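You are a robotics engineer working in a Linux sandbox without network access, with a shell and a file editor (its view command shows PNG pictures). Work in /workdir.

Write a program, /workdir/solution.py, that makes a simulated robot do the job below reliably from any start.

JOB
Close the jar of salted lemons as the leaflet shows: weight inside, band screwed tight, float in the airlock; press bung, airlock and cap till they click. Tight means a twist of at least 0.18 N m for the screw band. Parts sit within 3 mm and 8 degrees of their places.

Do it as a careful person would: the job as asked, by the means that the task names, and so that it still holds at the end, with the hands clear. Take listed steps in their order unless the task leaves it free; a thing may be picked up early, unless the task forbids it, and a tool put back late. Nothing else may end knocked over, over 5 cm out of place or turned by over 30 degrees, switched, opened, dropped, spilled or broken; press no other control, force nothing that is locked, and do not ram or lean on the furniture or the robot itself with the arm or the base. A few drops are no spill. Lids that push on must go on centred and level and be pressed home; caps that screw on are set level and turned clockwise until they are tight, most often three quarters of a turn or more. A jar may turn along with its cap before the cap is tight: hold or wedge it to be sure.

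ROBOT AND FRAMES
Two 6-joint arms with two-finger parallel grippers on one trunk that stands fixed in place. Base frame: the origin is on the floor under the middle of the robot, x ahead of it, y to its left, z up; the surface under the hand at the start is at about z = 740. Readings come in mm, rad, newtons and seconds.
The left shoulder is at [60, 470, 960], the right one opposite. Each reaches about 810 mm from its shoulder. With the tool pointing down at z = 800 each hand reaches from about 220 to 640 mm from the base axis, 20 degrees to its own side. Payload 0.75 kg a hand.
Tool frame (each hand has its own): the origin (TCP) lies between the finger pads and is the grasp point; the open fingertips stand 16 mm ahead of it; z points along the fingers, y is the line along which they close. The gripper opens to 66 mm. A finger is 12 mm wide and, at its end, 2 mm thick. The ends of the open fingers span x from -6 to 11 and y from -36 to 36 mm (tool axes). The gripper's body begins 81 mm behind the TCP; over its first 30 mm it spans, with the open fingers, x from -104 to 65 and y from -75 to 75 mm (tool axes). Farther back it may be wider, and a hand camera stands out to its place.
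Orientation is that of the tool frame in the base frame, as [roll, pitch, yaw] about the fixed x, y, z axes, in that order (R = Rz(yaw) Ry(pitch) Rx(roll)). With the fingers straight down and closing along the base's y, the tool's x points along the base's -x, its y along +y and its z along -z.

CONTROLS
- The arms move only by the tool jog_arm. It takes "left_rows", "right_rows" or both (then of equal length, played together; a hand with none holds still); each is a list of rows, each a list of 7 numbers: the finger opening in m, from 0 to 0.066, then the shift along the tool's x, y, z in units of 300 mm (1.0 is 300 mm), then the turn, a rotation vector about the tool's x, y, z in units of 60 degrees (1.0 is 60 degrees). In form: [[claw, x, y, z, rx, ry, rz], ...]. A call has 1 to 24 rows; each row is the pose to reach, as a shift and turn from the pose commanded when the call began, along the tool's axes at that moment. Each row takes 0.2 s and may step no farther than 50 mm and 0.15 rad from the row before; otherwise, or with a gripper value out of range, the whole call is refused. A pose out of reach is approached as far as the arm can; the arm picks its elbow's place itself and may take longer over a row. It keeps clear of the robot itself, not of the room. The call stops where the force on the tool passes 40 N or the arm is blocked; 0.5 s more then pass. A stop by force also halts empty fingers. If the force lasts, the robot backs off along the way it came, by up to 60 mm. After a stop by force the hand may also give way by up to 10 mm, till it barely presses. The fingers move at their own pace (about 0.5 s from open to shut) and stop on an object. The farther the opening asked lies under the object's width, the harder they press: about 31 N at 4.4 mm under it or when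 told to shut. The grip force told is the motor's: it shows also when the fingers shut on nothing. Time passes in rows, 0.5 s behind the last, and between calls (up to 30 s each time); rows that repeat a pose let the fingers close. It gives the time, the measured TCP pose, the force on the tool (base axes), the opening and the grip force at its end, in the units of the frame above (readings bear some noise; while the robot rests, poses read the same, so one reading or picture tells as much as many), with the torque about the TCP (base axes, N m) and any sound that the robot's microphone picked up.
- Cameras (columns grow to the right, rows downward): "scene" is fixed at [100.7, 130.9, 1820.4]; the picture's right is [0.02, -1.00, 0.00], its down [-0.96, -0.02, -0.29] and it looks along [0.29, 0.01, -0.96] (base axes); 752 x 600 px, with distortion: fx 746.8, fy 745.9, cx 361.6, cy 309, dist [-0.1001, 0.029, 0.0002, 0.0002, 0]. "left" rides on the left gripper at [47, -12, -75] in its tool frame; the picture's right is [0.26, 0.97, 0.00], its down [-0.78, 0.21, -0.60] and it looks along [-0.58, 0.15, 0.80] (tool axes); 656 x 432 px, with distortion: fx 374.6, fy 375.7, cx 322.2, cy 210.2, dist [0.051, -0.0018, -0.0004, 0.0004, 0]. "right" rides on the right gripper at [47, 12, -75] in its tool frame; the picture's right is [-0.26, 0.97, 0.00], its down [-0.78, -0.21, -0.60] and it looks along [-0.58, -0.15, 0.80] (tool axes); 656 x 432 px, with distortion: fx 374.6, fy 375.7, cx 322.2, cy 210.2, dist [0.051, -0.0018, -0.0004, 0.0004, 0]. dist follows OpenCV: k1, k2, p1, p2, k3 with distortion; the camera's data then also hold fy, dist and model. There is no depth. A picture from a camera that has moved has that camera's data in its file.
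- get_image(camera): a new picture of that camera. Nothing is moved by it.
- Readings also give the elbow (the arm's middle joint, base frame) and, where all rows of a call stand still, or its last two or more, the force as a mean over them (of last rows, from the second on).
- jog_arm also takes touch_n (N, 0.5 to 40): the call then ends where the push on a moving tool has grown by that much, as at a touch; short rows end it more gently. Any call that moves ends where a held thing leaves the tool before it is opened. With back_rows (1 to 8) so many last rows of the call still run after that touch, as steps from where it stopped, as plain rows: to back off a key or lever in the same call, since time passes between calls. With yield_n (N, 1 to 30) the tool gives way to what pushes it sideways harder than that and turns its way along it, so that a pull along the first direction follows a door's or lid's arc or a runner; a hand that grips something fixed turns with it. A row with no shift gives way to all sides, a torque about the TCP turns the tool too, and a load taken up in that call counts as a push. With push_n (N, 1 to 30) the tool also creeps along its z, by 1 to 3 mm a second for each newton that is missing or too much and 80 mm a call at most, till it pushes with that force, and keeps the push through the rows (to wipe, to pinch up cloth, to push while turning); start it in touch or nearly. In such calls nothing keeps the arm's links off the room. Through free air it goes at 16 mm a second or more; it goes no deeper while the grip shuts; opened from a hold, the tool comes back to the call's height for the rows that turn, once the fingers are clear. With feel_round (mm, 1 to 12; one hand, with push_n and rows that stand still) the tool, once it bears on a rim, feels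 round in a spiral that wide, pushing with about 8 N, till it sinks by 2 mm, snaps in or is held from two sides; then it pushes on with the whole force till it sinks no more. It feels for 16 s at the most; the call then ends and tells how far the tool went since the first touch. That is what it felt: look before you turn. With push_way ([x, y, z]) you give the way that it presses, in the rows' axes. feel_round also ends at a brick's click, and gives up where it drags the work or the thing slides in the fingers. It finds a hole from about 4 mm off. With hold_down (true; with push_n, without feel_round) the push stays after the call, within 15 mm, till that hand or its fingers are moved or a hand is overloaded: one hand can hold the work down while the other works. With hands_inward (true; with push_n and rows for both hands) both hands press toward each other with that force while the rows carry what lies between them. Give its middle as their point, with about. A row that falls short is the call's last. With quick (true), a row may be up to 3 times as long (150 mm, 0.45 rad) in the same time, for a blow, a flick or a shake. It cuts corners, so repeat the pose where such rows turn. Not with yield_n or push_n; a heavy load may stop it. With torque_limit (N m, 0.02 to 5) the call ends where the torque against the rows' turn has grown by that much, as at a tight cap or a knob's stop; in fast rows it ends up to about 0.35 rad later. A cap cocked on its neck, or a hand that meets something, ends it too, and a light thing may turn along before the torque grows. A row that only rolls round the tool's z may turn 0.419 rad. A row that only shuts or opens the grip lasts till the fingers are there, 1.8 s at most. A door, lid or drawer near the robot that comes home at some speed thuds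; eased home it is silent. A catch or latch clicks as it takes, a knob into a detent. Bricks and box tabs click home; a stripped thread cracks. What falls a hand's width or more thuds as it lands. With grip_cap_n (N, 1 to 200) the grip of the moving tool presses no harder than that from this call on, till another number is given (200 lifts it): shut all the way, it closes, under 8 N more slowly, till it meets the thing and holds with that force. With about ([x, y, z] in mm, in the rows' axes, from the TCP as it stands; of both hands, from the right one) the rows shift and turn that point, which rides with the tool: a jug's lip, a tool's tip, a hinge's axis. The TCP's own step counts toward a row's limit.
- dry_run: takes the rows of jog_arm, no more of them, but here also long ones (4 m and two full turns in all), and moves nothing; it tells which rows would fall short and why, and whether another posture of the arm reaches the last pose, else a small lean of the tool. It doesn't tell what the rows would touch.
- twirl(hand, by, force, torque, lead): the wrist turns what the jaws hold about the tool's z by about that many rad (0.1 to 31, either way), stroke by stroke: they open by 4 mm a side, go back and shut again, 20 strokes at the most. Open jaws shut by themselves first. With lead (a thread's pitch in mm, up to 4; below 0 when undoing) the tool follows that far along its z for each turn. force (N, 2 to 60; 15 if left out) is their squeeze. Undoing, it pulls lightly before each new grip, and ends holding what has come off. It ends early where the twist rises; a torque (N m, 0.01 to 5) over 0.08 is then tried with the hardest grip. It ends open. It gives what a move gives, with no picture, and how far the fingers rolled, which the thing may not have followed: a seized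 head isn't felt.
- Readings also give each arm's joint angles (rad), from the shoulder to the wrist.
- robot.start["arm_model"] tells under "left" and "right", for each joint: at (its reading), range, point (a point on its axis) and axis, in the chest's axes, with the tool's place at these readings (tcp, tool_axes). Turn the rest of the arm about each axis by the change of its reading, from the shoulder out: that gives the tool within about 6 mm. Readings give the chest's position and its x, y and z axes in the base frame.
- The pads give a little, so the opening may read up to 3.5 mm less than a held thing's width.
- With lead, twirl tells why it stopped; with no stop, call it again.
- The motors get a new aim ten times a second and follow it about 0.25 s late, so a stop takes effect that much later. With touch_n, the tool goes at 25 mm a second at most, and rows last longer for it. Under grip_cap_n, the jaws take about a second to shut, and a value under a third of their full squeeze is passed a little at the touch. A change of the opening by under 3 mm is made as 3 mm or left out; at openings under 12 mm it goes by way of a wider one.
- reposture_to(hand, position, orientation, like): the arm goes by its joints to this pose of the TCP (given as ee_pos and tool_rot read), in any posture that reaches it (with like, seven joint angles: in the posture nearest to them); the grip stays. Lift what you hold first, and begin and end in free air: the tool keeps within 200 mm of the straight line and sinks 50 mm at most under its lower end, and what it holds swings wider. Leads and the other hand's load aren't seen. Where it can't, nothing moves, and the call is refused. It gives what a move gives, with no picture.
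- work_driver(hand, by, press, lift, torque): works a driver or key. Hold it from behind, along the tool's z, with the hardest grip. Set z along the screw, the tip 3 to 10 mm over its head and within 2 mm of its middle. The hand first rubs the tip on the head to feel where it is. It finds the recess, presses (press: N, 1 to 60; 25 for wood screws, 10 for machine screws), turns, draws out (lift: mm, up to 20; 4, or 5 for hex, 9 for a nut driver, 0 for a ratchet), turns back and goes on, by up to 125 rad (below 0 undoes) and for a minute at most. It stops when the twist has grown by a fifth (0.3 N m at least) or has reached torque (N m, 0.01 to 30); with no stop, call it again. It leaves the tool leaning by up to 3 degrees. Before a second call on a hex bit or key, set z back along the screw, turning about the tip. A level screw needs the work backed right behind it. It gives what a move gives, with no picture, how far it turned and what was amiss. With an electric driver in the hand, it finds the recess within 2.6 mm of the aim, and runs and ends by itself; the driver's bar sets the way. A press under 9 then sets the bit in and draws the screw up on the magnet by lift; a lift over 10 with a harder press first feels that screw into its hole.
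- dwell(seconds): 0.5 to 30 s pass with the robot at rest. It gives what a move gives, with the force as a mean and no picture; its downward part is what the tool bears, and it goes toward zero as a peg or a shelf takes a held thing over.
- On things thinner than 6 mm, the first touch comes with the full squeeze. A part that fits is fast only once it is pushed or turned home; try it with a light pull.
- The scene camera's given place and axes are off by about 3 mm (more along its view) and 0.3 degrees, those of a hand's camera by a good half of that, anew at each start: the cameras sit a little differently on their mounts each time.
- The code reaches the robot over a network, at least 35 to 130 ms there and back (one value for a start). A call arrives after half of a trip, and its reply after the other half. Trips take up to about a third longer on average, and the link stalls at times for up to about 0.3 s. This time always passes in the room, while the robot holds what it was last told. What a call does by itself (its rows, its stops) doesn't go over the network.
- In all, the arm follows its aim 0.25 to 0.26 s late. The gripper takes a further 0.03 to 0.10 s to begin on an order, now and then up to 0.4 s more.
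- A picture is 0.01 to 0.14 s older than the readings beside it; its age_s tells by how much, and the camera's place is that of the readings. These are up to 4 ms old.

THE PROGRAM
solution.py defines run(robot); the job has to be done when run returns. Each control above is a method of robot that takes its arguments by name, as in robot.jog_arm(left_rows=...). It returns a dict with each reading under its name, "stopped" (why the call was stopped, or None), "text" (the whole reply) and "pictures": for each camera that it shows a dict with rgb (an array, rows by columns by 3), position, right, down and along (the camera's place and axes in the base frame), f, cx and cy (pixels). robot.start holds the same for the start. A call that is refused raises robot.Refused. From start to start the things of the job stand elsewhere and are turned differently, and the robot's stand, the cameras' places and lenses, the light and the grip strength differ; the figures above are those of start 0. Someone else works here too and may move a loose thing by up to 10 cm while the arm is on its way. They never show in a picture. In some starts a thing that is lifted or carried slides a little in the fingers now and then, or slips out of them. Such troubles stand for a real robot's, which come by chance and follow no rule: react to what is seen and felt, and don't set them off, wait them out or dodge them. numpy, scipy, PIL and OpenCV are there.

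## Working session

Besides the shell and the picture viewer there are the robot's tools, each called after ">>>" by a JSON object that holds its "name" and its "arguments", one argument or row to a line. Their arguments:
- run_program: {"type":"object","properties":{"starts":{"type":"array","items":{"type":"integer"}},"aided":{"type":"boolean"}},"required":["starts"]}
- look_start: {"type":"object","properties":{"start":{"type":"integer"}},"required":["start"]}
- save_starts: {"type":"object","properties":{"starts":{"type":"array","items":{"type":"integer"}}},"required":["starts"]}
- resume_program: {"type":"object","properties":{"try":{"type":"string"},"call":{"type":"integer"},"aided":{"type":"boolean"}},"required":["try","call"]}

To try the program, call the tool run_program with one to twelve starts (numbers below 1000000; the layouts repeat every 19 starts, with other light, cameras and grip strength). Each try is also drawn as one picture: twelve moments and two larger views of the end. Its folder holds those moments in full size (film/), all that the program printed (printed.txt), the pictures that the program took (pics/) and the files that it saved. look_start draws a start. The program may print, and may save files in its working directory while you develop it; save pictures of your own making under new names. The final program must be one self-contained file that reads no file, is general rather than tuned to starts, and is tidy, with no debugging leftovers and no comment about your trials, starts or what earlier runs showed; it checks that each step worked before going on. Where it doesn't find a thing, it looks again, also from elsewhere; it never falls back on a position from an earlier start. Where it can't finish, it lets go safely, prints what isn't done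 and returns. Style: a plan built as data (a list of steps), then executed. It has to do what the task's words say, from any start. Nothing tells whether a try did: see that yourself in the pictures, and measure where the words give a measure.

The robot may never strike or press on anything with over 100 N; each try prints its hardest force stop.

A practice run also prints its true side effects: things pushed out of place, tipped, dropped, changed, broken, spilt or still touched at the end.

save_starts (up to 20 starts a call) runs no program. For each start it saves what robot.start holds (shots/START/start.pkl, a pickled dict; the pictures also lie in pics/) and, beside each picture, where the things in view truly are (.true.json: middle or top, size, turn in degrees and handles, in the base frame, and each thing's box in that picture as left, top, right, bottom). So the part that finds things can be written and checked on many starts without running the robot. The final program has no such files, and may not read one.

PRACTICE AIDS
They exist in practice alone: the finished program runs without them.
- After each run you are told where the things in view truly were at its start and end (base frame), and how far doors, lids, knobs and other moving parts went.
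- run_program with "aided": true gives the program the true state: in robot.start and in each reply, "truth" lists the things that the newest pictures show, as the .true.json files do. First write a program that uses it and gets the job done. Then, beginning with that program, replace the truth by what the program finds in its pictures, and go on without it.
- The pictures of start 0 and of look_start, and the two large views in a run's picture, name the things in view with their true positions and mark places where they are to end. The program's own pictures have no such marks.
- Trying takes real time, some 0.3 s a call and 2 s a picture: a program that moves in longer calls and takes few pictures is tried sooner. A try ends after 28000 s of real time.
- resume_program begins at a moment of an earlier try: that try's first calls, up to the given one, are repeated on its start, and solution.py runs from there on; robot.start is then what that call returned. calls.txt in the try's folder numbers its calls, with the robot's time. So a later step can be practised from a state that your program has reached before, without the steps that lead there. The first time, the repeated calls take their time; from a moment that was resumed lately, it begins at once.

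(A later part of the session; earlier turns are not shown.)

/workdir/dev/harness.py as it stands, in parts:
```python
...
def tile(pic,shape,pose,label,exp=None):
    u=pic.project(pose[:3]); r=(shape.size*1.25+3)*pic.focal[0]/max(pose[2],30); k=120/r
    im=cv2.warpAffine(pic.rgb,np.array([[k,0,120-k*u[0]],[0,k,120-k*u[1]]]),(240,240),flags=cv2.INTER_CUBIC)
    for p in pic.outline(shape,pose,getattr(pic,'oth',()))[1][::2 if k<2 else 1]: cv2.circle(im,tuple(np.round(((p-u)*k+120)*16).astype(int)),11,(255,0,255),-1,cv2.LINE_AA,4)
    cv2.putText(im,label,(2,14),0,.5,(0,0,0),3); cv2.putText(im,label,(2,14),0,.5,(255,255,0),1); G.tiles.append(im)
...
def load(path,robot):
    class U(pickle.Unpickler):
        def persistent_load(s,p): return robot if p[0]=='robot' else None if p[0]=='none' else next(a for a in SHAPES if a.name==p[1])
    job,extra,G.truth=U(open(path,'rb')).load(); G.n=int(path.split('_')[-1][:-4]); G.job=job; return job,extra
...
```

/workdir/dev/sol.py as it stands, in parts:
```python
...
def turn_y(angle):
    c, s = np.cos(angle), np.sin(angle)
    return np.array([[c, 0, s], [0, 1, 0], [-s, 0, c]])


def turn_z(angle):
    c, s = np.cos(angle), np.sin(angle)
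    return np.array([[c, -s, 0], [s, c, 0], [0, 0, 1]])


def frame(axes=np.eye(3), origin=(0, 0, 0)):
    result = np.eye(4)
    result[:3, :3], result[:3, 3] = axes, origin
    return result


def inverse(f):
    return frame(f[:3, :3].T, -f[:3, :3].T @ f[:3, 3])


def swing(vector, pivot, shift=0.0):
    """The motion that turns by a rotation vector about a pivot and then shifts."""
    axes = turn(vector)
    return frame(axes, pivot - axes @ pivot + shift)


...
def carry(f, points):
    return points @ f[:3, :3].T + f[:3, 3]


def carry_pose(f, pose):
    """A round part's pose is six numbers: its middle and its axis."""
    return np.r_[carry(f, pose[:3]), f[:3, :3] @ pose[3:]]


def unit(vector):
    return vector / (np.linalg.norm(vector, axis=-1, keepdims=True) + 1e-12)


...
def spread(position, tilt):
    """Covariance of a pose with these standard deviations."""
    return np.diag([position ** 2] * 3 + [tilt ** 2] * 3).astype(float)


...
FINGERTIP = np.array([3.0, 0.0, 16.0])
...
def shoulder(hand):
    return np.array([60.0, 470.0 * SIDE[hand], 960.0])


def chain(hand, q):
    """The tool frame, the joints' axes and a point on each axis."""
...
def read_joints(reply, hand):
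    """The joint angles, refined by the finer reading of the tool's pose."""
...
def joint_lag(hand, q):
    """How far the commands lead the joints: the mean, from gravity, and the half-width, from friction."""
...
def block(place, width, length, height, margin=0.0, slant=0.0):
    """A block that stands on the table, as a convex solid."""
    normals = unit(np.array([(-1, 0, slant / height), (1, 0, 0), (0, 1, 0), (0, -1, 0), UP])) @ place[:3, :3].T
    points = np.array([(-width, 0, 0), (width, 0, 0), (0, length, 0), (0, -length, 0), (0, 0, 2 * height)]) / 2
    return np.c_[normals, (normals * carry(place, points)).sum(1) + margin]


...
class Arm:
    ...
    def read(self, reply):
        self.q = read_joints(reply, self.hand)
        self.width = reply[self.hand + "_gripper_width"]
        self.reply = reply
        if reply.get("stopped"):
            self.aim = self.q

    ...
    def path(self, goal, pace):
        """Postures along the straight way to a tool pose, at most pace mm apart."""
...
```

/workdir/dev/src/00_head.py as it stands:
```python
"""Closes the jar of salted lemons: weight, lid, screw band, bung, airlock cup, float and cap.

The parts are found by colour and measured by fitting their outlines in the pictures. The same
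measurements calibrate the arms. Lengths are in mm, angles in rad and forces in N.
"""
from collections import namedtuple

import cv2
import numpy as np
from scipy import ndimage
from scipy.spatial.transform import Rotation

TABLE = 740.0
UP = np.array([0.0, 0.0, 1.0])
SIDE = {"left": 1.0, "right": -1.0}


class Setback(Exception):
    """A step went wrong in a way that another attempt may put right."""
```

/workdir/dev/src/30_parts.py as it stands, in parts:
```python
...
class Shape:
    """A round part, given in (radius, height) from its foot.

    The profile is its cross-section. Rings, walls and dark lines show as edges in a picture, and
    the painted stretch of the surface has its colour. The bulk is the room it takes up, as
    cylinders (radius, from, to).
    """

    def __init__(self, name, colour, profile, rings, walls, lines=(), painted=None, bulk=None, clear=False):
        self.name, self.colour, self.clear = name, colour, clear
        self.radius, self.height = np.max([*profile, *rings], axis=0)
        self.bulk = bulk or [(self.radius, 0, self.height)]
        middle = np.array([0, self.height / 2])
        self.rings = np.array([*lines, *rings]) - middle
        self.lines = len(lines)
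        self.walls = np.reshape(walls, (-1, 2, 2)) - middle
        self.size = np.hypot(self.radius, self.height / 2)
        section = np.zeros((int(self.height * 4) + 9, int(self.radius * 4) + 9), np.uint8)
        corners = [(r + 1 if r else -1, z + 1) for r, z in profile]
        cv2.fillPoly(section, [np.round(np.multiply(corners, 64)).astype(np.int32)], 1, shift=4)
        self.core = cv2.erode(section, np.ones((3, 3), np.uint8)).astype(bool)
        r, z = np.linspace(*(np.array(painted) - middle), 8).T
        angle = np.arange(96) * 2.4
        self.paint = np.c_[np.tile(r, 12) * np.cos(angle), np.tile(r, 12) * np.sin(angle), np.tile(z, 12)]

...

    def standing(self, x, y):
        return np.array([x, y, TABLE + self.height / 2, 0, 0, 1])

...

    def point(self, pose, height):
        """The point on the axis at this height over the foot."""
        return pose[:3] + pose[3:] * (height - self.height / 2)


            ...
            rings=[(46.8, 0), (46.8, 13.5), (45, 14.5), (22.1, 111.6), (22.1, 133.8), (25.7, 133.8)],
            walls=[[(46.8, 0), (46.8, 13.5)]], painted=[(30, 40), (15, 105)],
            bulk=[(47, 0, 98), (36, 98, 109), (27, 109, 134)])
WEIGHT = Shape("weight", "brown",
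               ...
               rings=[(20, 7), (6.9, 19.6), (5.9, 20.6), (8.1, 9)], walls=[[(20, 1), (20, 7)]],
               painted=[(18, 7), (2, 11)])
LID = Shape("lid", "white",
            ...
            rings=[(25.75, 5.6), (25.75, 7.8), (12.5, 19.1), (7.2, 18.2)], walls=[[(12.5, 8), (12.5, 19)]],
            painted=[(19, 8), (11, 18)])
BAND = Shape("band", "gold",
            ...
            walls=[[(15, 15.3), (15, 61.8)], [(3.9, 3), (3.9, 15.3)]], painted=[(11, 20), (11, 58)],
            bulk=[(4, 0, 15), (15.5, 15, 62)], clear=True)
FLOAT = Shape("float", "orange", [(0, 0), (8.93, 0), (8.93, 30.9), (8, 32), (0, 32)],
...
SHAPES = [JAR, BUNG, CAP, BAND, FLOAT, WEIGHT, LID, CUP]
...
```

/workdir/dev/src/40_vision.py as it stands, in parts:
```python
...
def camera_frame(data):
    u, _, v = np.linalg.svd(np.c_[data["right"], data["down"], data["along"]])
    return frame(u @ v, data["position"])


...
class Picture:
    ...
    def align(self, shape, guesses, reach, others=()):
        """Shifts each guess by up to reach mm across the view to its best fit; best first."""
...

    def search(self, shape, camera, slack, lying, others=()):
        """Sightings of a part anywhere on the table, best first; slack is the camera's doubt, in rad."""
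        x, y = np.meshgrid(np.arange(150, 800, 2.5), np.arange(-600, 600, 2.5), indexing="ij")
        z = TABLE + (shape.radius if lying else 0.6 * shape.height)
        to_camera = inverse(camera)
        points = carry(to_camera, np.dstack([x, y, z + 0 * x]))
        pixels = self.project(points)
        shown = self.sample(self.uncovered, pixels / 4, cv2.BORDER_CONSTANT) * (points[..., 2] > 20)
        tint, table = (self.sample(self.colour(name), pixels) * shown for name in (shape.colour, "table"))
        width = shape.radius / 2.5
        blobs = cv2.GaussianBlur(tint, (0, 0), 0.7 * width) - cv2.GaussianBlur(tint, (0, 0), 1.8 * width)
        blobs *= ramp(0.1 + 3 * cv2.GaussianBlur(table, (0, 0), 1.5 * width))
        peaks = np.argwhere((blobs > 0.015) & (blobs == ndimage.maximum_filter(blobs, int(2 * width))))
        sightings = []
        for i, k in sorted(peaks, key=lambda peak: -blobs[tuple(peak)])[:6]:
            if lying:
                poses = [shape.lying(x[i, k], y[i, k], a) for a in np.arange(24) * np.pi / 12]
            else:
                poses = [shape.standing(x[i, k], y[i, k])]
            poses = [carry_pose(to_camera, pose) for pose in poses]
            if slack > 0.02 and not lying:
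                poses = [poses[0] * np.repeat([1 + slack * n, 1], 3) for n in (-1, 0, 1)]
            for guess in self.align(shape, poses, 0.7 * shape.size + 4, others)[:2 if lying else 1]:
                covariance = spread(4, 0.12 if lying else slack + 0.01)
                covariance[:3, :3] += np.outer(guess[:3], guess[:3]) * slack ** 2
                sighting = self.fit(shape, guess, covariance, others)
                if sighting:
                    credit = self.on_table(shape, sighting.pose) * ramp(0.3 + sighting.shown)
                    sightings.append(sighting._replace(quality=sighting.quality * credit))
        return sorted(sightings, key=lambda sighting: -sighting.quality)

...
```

```bash
cd /workdir; cat > dev/t7.py <<'E'
import sys,pickle; sys.path.insert(0,'/workdir/dev')
from sol import *
np.set_printoptions(precision=1,suppress=True,linewidth=200,formatter={'float':lambda v:'%5.1f'%v})
L=pickle.load(open('runs/017_start20/lag.pkl','rb'))
for a,e in zip(L,L[1:]):
    if e['k'] in(1,2,3):
        print(e['kind'][:4],'daim',np.clip((e['aim']-a['aim'])*1000,-99,99),'dq',np.clip((e['q']-a['q'])*1000,-99,99),'lag',(e['aim']-e['q']-joint_lag('left',e['q'])[0])*1000)
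E
python dev/t7.py
```

```text
swin daim [ 99.0  99.0 -99.0 -99.0  99.0  99.0] dq [ 99.0  99.0 -99.0 -99.0  99.0  99.0] lag [  6.0   8.1  -6.9  -8.0   5.5   5.7]
move daim [  1.8   8.0  39.5  -1.0 -37.0  14.5] dq [  5.3   5.1  26.5  -5.4 -30.8  20.9] lag [  2.4  11.1   6.1  -3.6  -0.7  -0.7]
hold daim [  0.0   0.0   0.0   0.0   0.0   0.0] dq [ -0.0   0.3   0.2   0.1  -0.2   0.0] lag [  2.5  10.8   5.9  -3.7  -0.5  -0.8]
hold daim [  0.0   0.0   0.0   0.0   0.0   0.0] dq [ -0.0   0.2   0.1   0.0  -0.1   0.0] lag [  2.5  10.6   5.7  -3.7  -0.4  -0.8]
move daim [ -6.3   6.2  12.2   0.6 -15.4   4.6] dq [ -3.0   8.4   6.2   0.1 -11.0  -0.3] lag [ -0.9   8.5  11.7  -3.2  -4.8   4.1]
hold daim [  0.0   0.0   0.0   0.0   0.0   0.0] dq [ -0.1   0.1   0.5   0.1  -0.7   0.0] lag [ -0.8   8.5  11.3  -3.3  -4.1   4.1]
hold daim [  0.0   0.0   0.0   0.0   0.0   0.0] dq [ -0.0   0.2   0.1   0.0  -0.1   0.0] lag [ -0.8   8.3  11.2  -3.3  -3.9   4.1]
move daim [  4.6   0.5  11.6   0.5 -10.9   5.6] dq [ -0.1   2.0  10.5  -0.0  -8.6   6.7] lag [  3.9   6.7  12.1  -2.8  -6.2   2.9]
hold daim [  0.0   0.0   0.0   0.0   0.0   0.0] dq [  0.1   0.2   0.2   0.1  -0.1   0.0] lag [  3.8   6.5  11.9  -2.9  -6.1   2.9]
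hold daim [  0.0   0.0   0.0   0.0   0.0   0.0] dq [  0.1  -0.2   1.3  -0.0  -0.4   0.1] lag [  3.7   6.8  10.6  -2.9  -5.7   2.8]
move daim [ -6.9   3.5 -21.5  -0.3  -0.5  -8.6] dq [ -0.6   5.3  -8.8  -3.3  -1.8  -4.9] lag [ -2.6   5.1  -2.0   0.1  -4.5  -0.9]
hold daim [  0.0   0.0   0.0   0.0   0.0   0.0] dq [ -1.2  -0.0  -0.4   1.5  -0.0   0.1] lag [ -1.4   5.2  -1.6  -1.3  -4.4  -1.0]
hold daim [  0.0   0.0   0.0   0.0   0.0   0.0] dq [  0.1   0.0  -0.8  -0.2  -0.1  -0.0] lag [ -1.5   5.2  -0.8  -1.1  -4.4  -1.0]
move daim [  7.1 -18.1  21.1   6.0  -5.6   9.5] dq [  1.1  -2.1  10.3   3.9  -7.8   5.2] lag [  4.4 -10.9  10.0   0.9  -2.1   3.3]
hold daim [  0.0   0.0   0.0   0.0   0.0   0.0] dq [  0.2  -0.4   1.1  -0.1  -0.3   0.1] lag [  4.3 -10.4   8.8   0.9  -1.8   3.2]
hold daim [  0.0   0.0   0.0   0.0   0.0   0.0] dq [  0.1  -0.5   0.4  -0.1  -0.2  -0.3] lag [  4.1  -9.9   8.4   1.1  -1.6   3.6]
move daim [  1.6 -10.9 -37.0  -1.6  36.9 -17.4] dq [  1.5 -12.8 -18.5   1.8  26.4 -13.7] lag [  4.2  -8.1 -10.0  -2.3   8.9  -0.2]
hold daim [  0.0   0.0   0.0   0.0   0.0   0.0] dq [  0.0  -0.2  -0.5   0.2   0.5  -0.1] lag [  4.2  -7.9  -9.4  -2.6   8.4  -0.1]
hold daim [  0.0   0.0   0.0   0.0   0.0   0.0] dq [  0.0   0.2  -1.3   0.1   0.4  -0.1] lag [  4.2  -8.1  -8.1  -2.7   7.9  -0.0]
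swin daim [-41.3  99.0 -99.0  99.0 -99.0  99.0] dq [-35.0  99.0 -99.0  99.0 -99.0  99.0] lag [ -2.1  10.4  -7.3   4.5  -6.6   4.6]
move daim [  0.2   7.7  39.7   4.6 -33.4 -10.3] dq [  0.0   8.7  23.4   3.2 -36.3  -6.8] lag [ -2.0   9.5   9.0   5.9  -3.8   1.0]
hold daim [  0.0   0.0   0.0   0.0   0.0   0.0] dq [ -0.0  -0.3   1.3   0.2  -0.3  -0.0] lag [ -2.0   9.8   7.7   5.7  -3.4   1.1]
hold daim [  0.0   0.0   0.0   0.0   0.0   0.0] dq [  0.0   0.4   0.2  -0.2   0.1   0.0] lag [ -2.0   9.4   7.5   5.9  -3.6   1.1]
move daim [  0.1   3.7  12.7   1.5 -15.3   0.4] dq [ -0.3   3.2  11.7   1.7 -15.2  -0.3] lag [ -1.5   9.9   8.5   5.7  -3.7   1.7]
hold daim [  0.0   0.0   0.0   0.0   0.0   0.0] dq [ -0.1  -0.2   1.3  -0.1  -0.2  -0.0] lag [ -1.5  10.1   7.2   5.8  -3.4   1.8]
hold daim [  0.0   0.0   0.0   0.0   0.0   0.0] dq [  0.1   0.2   0.2   0.0  -0.0   0.0] lag [ -1.5   9.9   7.0   5.8  -3.4   1.8]
move daim [  0.4   2.5   6.6   0.9  -9.3  -5.1] dq [  0.3   3.4   5.5  -0.1 -10.8   0.0] lag [ -1.4   9.1   8.0   6.8  -2.0  -3.4]
hold daim [  0.0   0.0   0.0   0.0   0.0   0.0] dq [ -0.0   0.3   0.3   0.2   0.3  -0.0] lag [ -1.4   8.8   7.7   6.6  -2.2  -3.4]
hold daim [  0.0   0.0   0.0   0.0   0.0   0.0] dq [  0.1  -0.2   1.5   0.0  -0.4  -0.0] lag [ -1.5   9.0   6.2   6.6  -1.8  -3.3]
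move daim [ -0.4 -23.3   4.1   0.2   4.8  -1.7] dq [ -0.3  -0.2   4.1   1.8   0.2   0.0] lag [ -1.6 -14.2   6.2   5.0   2.7  -5.1]
hold daim [  0.0   0.0   0.0   0.0   0.0   0.0] dq [ -0.0  -0.8   0.9  -0.0  -0.1  -0.0] lag [ -1.6 -13.4   5.3   5.0   2.9  -5.1]
hold daim [  0.0   0.0   0.0   0.0   0.0   0.0] dq [  0.1  -0.0   0.1   0.0   0.1   0.0] lag [ -1.6 -13.3   5.2   5.0   2.8  -5.1]
move daim [ 12.5  31.0 -21.2  -2.5  -9.4  14.8] dq [  7.2   7.9 -10.1   0.1  -3.1   5.8] lag [  3.7   9.9  -5.8   2.3  -3.5   3.9]
hold daim [  0.0   0.0   0.0   0.0   0.0   0.0] dq [  0.1   0.0  -0.3   0.1  -0.1   0.0] lag [  3.6   9.9  -5.6   2.3  -3.3   3.9]
hold daim [  0.0   0.0   0.0   0.0   0.0   0.0] dq [  0.0   0.6  -1.2  -0.0   0.4   0.0] lag [  3.6   9.3  -4.4   2.3  -3.7   3.9]
move daim [-12.9 -34.4 -15.8  -6.5  35.6  -8.4] dq [ -5.2 -12.7 -14.3  -4.2  30.9   1.0] lag [ -4.2 -12.4  -5.8   0.0   1.0  -5.5]
hold daim [  0.0   0.0   0.0   0.0   0.0   0.0] dq [ -0.4  -1.2   0.1  -0.1  -0.0  -0.0] lag [ -3.8 -11.2  -5.9   0.2   1.0  -5.5]
hold daim [  0.0   0.0   0.0   0.0   0.0   0.0] dq [  0.4  -0.5  -0.2   0.2   0.2   0.1] lag [ -4.3 -10.7  -5.8  -0.0   0.8  -5.6]
swin daim [-82.6  99.0 -99.0  99.0  99.0  99.0] dq [-82.0  99.0 -99.0  99.0  99.0  99.0] lag [ -4.9  11.7  -7.8   7.5   5.3   4.1]
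move daim [ -0.0   3.3  43.6  -0.3 -34.5 -16.9] dq [ -2.3   3.9  30.4   3.6 -27.5 -15.2] lag [ -2.5  11.1   5.4   3.7  -1.8   2.4]
hold daim [  0.0   0.0   0.0   0.0   0.0   0.0] dq [ -0.1  -0.1   1.8  -0.0  -0.4   0.0] lag [ -2.4  11.2   3.6   3.7  -1.4   2.3]
hold daim [  0.0   0.0   0.0   0.0   0.0   0.0] dq [ -0.1  -0.2   1.3   0.0  -0.5  -0.1] lag [ -2.3  11.4   2.3   3.7  -0.9   2.4]
move daim [  6.3   1.3  14.4  -7.2 -14.8  -6.1] dq [  0.2   0.7  11.1  -0.0 -10.3  -0.1] lag [  3.9  11.9   5.6  -3.5  -5.5  -3.5]
hold daim [  0.0   0.0   0.0   0.0   0.0   0.0] dq [  0.1   0.7  -0.2   0.1  -0.1  -0.0] lag [  3.8  11.2   5.8  -3.6  -5.4  -3.5]
hold daim [  0.0   0.0   0.0   0.0   0.0   0.0] dq [  0.0   0.1   0.1  -0.0  -0.0  -0.0] lag [  3.8  11.1   5.7  -3.6  -5.4  -3.5]
move daim [  1.5   0.8   8.5  -1.7 -10.6  -4.8] dq [  2.2  -0.4  11.7  -6.7 -18.9  -7.1] lag [  3.0  12.3   2.5   1.4   3.0  -1.1]
hold daim [  0.0   0.0   0.0   0.0   0.0   0.0] dq [  0.1   0.1   0.1   0.0   0.0   0.0] lag [  2.9  12.3   2.4   1.4   2.9  -1.1]
hold daim [  0.0   0.0   0.0   0.0   0.0   0.0] dq [  0.1   0.2   0.2  -0.1   0.1  -0.0] lag [  2.8  12.0   2.2   1.5   2.9  -1.1]
move daim [  1.9   8.9 -25.5   6.7   9.4   9.9] dq [  4.4   9.1 -15.5   0.4   8.3   5.3] lag [  0.3  11.9  -7.8   7.9   4.0   3.5]
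hold daim [  0.0   0.0   0.0   0.0   0.0   0.0] dq [  0.1  -0.1  -0.1   0.1  -0.0   0.0] lag [  0.2  12.0  -7.7   7.8   4.0   3.4]
hold daim [  0.0   0.0   0.0   0.0   0.0   0.0] dq [ -0.0  -0.0  -0.2   0.0  -0.1   0.0] lag [  0.2  12.0  -7.5   7.7   4.1   3.4]
move daim [ -5.9 -25.6  24.5   1.2 -12.3  -8.4] dq [ -0.7  -2.3  10.3   2.8  -5.6   0.1] lag [ -5.0 -11.3   6.7   6.1  -2.7  -5.1]
hold daim [  0.0   0.0   0.0   0.0   0.0   0.0] dq [ -0.6  -1.2   1.7   1.5  -1.2  -0.1] lag [ -4.4 -10.1   5.0   4.5  -1.5  -5.0]
hold daim [  0.0   0.0   0.0   0.0   0.0   0.0] dq [ -0.1  -0.0   0.1  -0.1   0.1  -0.0] lag [ -4.3 -10.1   4.9   4.6  -1.6  -4.9]
move daim [ -3.8  -7.8 -35.5   1.1  33.0  14.0] dq [ -3.4  -3.3 -31.2   2.3  33.3  10.2] lag [ -4.6 -14.6   0.6   3.4  -1.9  -1.1]
hold daim [  0.0   0.0   0.0   0.0   0.0   0.0] dq [  0.0  -0.3  -0.2  -0.1   0.0   0.0] lag [ -4.7 -14.4   0.8   3.5  -1.9  -1.2]
hold daim [  0.0   0.0   0.0   0.0   0.0   0.0] dq [  0.1  -1.2   0.1  -0.1  -0.4  -0.3] lag [ -4.8 -13.1   0.7   3.6  -1.5  -0.9]
```

```bash
cd /workdir; cp -r dev/src dev/old/src_v1; cat > dev/src/50_world.py <<'E'
# ---------------------------------------------------------------- what is known

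View = namedtuple("View", "camera q picture")


class World:
    """Estimates the errors of the arms and the cameras together with the poses of the parts.

    An arm's errors: six joint offsets, the turn and shift of its base, and those of its camera.
    The earlier belief (mean, prior) and the sightings made since give the state and its covariance.
    """

    ARM_DOUBT = np.repeat([0.04, 0.005, 3.0, 0.003, 1.2], [6, 3, 3, 3, 3])
    SCENE_DOUBT = np.repeat([0.007, 4.0], 3)

    def __init__(self, start):
        doubts = {"left": self.ARM_DOUBT, "right": self.ARM_DOUBT, "scene": self.SCENE_DOUBT,
                  **dict.fromkeys(SHAPES, np.ones(6))}
        ends = np.cumsum([len(doubt) for doubt in doubts.values()])
        self.index = dict(zip(doubts, np.split(np.arange(ends[-1]), ends[:-1])))
        self.state, self.covariance = np.zeros(ends[-1]), np.diag(np.concatenate(list(doubts.values())) ** 2)
        self.mean, self.prior, self.sightings = self.state.copy(), self.covariance.copy(), []
        self.placed = []
        self.scene, self.mounts = camera_frame(start["pictures"]["scene"]), {}
        for hand in SIDE:
            tool = chain(hand, read_joints(start, hand))[0]
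            axes = tool[:3, :3].T @ camera_frame(start["pictures"][hand])[:3, :3]
            self.mounts[hand] = frame(axes, [47.15, -12.5 * SIDE[hand], -75.5])

    def remove(self, shape):
        self.placed = [other for other in self.placed if other is not shape]
        self.sightings = [sighting for sighting in self.sightings if sighting[1] is not shape]

    def place(self, shape, pose, doubt, on=None):
        """Starts a new belief about a part's pose. If it sits on another part, it moves with that."""
        self.remove(shape)
        self.placed.append(shape)
        index = self.index[shape]
        self.mean[index] = self.state[index] = pose
        for matrix in (self.prior, self.covariance):
            matrix[index] = matrix[self.index[on]] if on else 0
            matrix[:, index] = matrix[:, self.index[on]] if on else 0
            matrix[index, index] += np.square(doubt)

    def place_on_table(self, shape, pose):
        level = abs(pose[5]) > 0.99
        self.place(shape, pose, [100, 100, 0.3, 0.004, 0.004, 0.01] if level else [100, 100, 0.7, 1, 1, 0.02])

    def unsettle(self, keys, doubt, shift=0.0):
        """Allows for a change that these parts, or the errors of an arm, have in common."""
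        index = np.concatenate([self.index[key] for key in keys])
        for values, matrix in ((self.mean, self.prior), (self.state, self.covariance)):
            values[index] += np.tile(shift + np.zeros(len(doubt)), len(keys))
            matrix[np.ix_(index, index)] += np.tile(np.diag(np.square(doubt)), (len(keys), len(keys)))

    def pose(self, shape):
        return self.state[self.index[shape]]

    def parts(self, *left_out):
        return [(shape, self.pose(shape)) for shape in self.placed if shape not in left_out]

    def base(self, hand):
        errors = self.state[self.index[hand]]
        return swing(errors[6:9], shoulder(hand), errors[9:12])

    def offsets(self, hand):
        return self.state[self.index[hand][:6]]

    def tool(self, hand, q):
        """Where the tool truly is when the joints read q."""
        return self.base(hand) @ chain(hand, q + self.offsets(hand))[0]

    def postures(self, hand, tool):
        """The joint readings at which the tool truly is there."""
        return [q - self.offsets(hand) for q in postures(hand, inverse(self.base(hand)) @ tool)]

    def mount(self, hand):
        errors = self.state[self.index[hand]]
        return swing(errors[12:15], FINGERTIP, errors[15:]) @ self.mounts[hand]

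    def camera(self, view):
        """A view's camera frame, and for each of its errors the turn and shift that it causes."""
        def free(axes, pivot):
            return np.block([[axes.T, np.cross(pivot, axes.T)], [0 * axes, axes.T]])

        if view.camera == "scene":
            errors, place = self.state[self.index["scene"]], self.scene[:3, 3]
            return swing(errors[:3], place, errors[3:]) @ self.scene, free(np.eye(3), place)
        hand = view.camera
        tool, axes, points = chain(hand, view.q + self.offsets(hand))
        twists = np.vstack([np.c_[axes, np.cross(points, axes)], free(np.eye(3), shoulder(hand)),
                            free(tool[:3, :3], carry(tool, FINGERTIP))])
        return self.base(hand) @ tool @ self.mount(hand), twists

    def in_view(self, view, *left_out):
        """The parts and their poses in a view's camera frame."""
        to_camera = inverse(self.camera(view)[0])
        return [(shape, carry_pose(to_camera, pose)) for shape, pose in self.parts(*left_out)]

    def linearise(self, view, shape):
        """A part's pose in a view, its derivatives and the indices of the state that they belong to."""
        camera, twists = self.camera(view)
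        pose, axes = self.pose(shape), camera[:3, :3]
        by_errors = -np.c_[(np.cross(twists[:, :3], pose[:3]) + twists[:, 3:]) @ axes,
                           np.cross(twists[:, :3], pose[3:]) @ axes].T
        return (carry_pose(inverse(camera), pose), np.c_[by_errors, np.kron(np.eye(2), axes.T)],
                np.r_[self.index[view.camera], self.index[shape]])

    def predict(self, view, shape):
        """Where a part should show in a view, with the covariance of that."""
        pose, j, index = self.linearise(view, shape)
        return pose, j @ self.covariance[np.ix_(index, index)] @ j.T

    def add(self, view, shape, sighting):
        wobble = spread(0.15 + 0.0012 * np.linalg.norm(sighting.pose[:3]), 0.003)
        self.sightings.append((view, shape, sighting.pose,
                               np.linalg.cholesky(np.linalg.inv(sighting.covariance + wobble)).T))

    def solve(self, tolerances=(12, 6, 3, 3)):
        """Robust least squares, one round for each tolerance (in standard deviations)."""
        earlier = np.linalg.inv(self.prior)
        for tolerance in tolerances:
            information, pull = earlier.copy(), earlier @ (self.mean - self.state)
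            for view, shape, seen, weights in self.sightings:
                pose, j, index = self.linearise(view, shape)
                j, miss = weights @ j, weights @ (seen - pose)
                trust = 1 / (1 + miss @ miss / tolerance ** 2)
                information[np.ix_(index, index)] += trust * j.T @ j
                pull[index] += trust * j.T @ miss
            self.covariance = np.linalg.inv(information)
            self.state = self.state + self.covariance @ pull
            for shape in self.placed:
                self.state[self.index[shape][3:]] = unit(self.pose(shape)[3:])

    def learn(self):
        """Works the sightings into the belief for good."""
        self.solve()
        self.mean, self.prior, self.sightings = self.state.copy(), (self.covariance + self.covariance.T) / 2, []


E
cat > dev/src/55_stock.py <<'E'
# ---------------------------------------------------------------- finding parts

FAINT = 0.2  # sightings of a lower quality count for nothing


def on_the_table(shape, camera, pose):
    """The resting pose, in the base frame, that a sighting stands for."""
    middle, axis = np.split(carry_pose(camera, pose), 2)
    tilt = min(shape.rests, key=lambda rest: abs(rest - np.arccos(np.clip(axis[2], -1, 1))))
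    rest, eye = shape.resting(0, 0, tilt, np.arctan2(axis[1], axis[0])), camera[:3, 3]
    rest[:3] = eye + (middle - eye) * (rest[2] - eye[2]) / min(middle[2] - eye[2], -1)
    return rest


def agree(world, shape, found, gate, least=0.04):
    """Places a part at the free spot that most of the (view, sightings) pairs bear out. True if there is one."""
    spots = [[(s, on_the_table(shape, world.camera(view)[0], s.pose)) for s in sightings if s.quality > FAINT]
             for view, sightings in found]
    best, most = None, least
    for sighting, pose in (pair for pairs in spots for pair in pairs):
        if gate < 20 and any(np.linalg.norm((at - pose)[:2]) < other.radius + 0.3 * shape.radius
                             for other, at in world.parts(shape)):
            continue
        backers = []
        for (view, _), pairs in zip(found, spots):
            near = [s for s, other in pairs
                    if np.linalg.norm(other[:3] - pose[:3]) < gate and other[3:] @ pose[3:] > 0.9]
            backers += [(view, s) for s in near[:1]]
        support = sum((s.quality - FAINT) ** 2 for _, s in backers) + 0.1 * (sighting.quality - FAINT) ** 2
        if support > most:
            best, most = (pose, backers), support
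    if best:
        world.place_on_table(shape, best[0])
        for view, sighting in best[1]:
            world.add(view, shape, sighting)
    return best is not None


def search(world, shape, view, tilts):
    """A calibrated view and the sightings of a part in it."""
    return view, view.picture.search(shape, world.camera(view)[0], 0.012, tilts, world.in_view(view, shape))


def calibrate(world, views):
    """Finds the standing parts in the first pictures and calibrates the arms on them."""
    found = {shape: [(view, view.picture.search(shape, world.camera(view)[0],
                                                0.01 if view.camera == "scene" else 0.06, [0.0]))
                     for view in views] for shape in SHAPES if shape.rests[0] == 0}
    for gate in (70, 25, 12):
        for shape in found:
            world.remove(shape)
        for shape in found:
            agree(world, shape, found[shape], gate)
        world.solve([*(gate / 5 * np.array([8, 4, 2, 1, 1])), 4, 3, 3])


E
python - <<'E'
p='/workdir/dev/src/30_parts.py'; s=open(p).read()
s=s.replace('''    cylinders (radius, from, to).
''','''    cylinders (radius, from, to). It can rest on the table at these tilts (degrees), the usual one first.
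''')
s=s.replace("lines=(), painted=None, bulk=None, clear=False):\n        self.name, self.colour, self.clear = name, colour, clear","painted, rests=(0, 90, 180),\n                 lines=(), bulk=None, clear=False):\n        self.name, self.colour, self.rests, self.clear = name, colour, np.radians(rests), clear")
s=s.replace("        self.rings = np.array([*lines, *rings]) - middle\n","        self.profile = np.array(profile) - middle\n        self.rings = np.array([*lines, *rings]) - middle\n")
a=s.index("    def standing("); b=s.index("    def point(")
s=s[:a]+'''    def depth(self, tilt):
        """How far the part reaches under its middle when it's tilted this much."""
        return (self.profile @ [np.sin(tilt), -np.cos(tilt)]).max()

    def resting(self, x, y, tilt=0.0, heading=0.0):
        return np.r_[x, y, TABLE + self.depth(tilt), (turn_z(heading) @ turn_y(tilt))[:, 2]]

'''+s[b:]
s=s.replace("painted=[(30, 40), (15, 105)],\n","painted=[(30, 40), (15, 105)], rests=[0],\n")
s=s.replace("painted=[(18, 7), (2, 11)])","painted=[(18, 7), (2, 11)], rests=[0, 136, 180])")
s=s.replace("painted=[(19, 8), (11, 18)])","painted=[(19, 8), (11, 18)], rests=[0, 139, 180])")
s=s.replace("            bulk=[(4, 0, 15), (15.5, 15, 62)], clear=True)","            rests=[90, 180], bulk=[(4, 0, 15), (15.5, 15, 62)], clear=True)")
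open(p,'w').write(s)
p='/workdir/dev/src/40_vision.py'; s=open(p).read()
s=s.replace("def search(self, shape, camera, slack, lying, others=()):","def search(self, shape, camera, slack, tilts, others=()):")
s=s.replace("        z = TABLE + (shape.radius if lying else 0.6 * shape.height)\n","        z = TABLE + shape.depth(tilts[0]) * (1.2 if tilts[0] == 0 else 1)\n")
a=s.index("        for i, k in sorted(peaks"); b=s.index("            for guess in self.align(shape, poses, 0.7")
s=s[:a]+'''        for (i, k), tilt in product(sorted(peaks, key=lambda peak: -blobs[tuple(peak)])[:6], tilts):
            lying = np.sin(tilt) > 0.1
            poses = [carry_pose(to_camera, shape.resting(x[i, k], y[i, k], tilt, heading))
                     for heading in np.arange(24 if lying else 1) * np.pi / 12]
            if slack > 0.02 and not lying:
                poses = [poses[0] * np.repeat([1 + slack * n, 1], 3) for n in (-1, 0, 1)]
'''+s[b:]
open(p,'w').write(s)
p='/workdir/dev/src/00_head.py'; s=open(p).read()
s=s.replace("from collections import namedtuple\n","from collections import namedtuple\nfrom itertools import product\n")
open(p,'w').write(s)
E
cat dev/t_stock.py; cat dev/t6.py; cat dev/dv.py
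```

```text
from dv import *
def views_of(s):
    st,L,th=survey(s); W=World(st); V=[]
    for e in L:
        c=e['cam']; d=e['r']['pictures'][c]
        V.append(View(c,None,Picture(d)) if c=='scene' else View(c,read_joints(e['last'],c),Picture(d,W.mount(c),e['last'][c+'_gripper_width'])))
    return W,V,th
def take_stock(W,V):
    M=calibrate(W,V)
    for sh in SHAPES:
        if sh not in M:
            m=find(W,sh,V,list(M.values()),sh is CUP)
            if m: M[sh]=m
    return M
if __name__=='__main__':
  for s in eval(sys.argv[1]):
    W,V,th=views_of(s); t0=time.time(); M=take_stock(W,V); o=[]
    for sh in SHAPES:
        if sh not in M: o.append(sh.name[-4:]+' MISSING'); continue
        e=(W.pose(M[sh])[:3]-th[NAMES[sh]]['centre'])[:2]; o.append('%s %d(%.0f,%.0f)'%(sh.name[-4:],sum(a[1] is M[sh] for a in W.sightings),*e))
    chi=[np.linalg.norm(w@(seen-W.predict(v,m)[0])) for v,m,seen,w in W.sightings]
    print(s,' '.join(o),'chi %.1f n>5: %d'%(np.median(chi),np.sum(np.array(chi)>5)),'%.1fs'%(time.time()-t0),flush=True)
from t_stock import *
import harness
for s in eval(sys.argv[1]):
    W,V,th=views_of(s); M=take_stock(W,V); job=Job.__new__(Job); job.world=W; job.marks=M; job.room=Room(W,V); job.stack=[JAR]; job.held=None; print(s,len(job.room.blocks),end=' ')
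    for st in PLAN:
        t0=time.time(); c,a,b=job.choose(st); print('%s %s c%.1f(%.1f,%.1f) l%d'%(st.shape.name[-4:],a.hand[0],c,a.cost,b.cost,round(np.degrees(a.lean))) if a else st.shape.name+' NONE',end=' | ')
        p=job.seat(st); p[2]-=st.drop; job.marks[st.shape]=W.mark(st.shape,p); job.stack.append(st.shape)
    print('%.1fs'%(time.time()-t0),flush=True)
import sys; sys.path.insert(0,'/workdir/dev')
import os; os.environ['OMP_NUM_THREADS']='1'; os.environ['OPENBLAS_NUM_THREADS']='1'
from sol import *; from data import survey; import time, pickle
cv2.setNumThreads(1); np.set_printoptions(precision=2,suppress=True,linewidth=200)
NAMES={JAR:'lemon jar',WEIGHT:'brown weight',LID:'white jar lid',FLOAT:'orange float',BAND:'screw band',BUNG:'red bung',CUP:'airlock cup',CAP:'green airlock cap'}
def draw(pic,items,scale=1,im=None,col=(255,0,255)):
    im=cv2.resize(pic.rgb,None,fx=scale,fy=scale,interpolation=cv2.INTER_CUBIC) if im is None else im
    for sh,pose,*lab in items:
        px=pic.outline(sh,pose)[1]
        for u in px: cv2.circle(im,tuple(np.round(((u+.5)*scale-.5)*16).astype(int)),12,col,-1,cv2.LINE_AA,4)
        if lab and len(px): cv2.putText(im,lab[0],tuple((px.max(0)*scale).astype(int)),0,.45,(255,255,0),1,cv2.LINE_AA)
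    return im
def sheet(ims,n,name='/workdir/tmp/a.png'):
    h=max(i.shape[0] for i in ims); w=max(i.shape[1] for i in ims)
    ims=[np.pad(i,((0,h-i.shape[0]),(0,w-i.shape[1]),(0,0))) for i in ims]
    while len(ims)%n: ims.append(ims[0]*0)
    cv2.imwrite(name,np.vstack([np.hstack(ims[i:i+n]) for i in range(0,len(ims),n)])[...,::-1])
```

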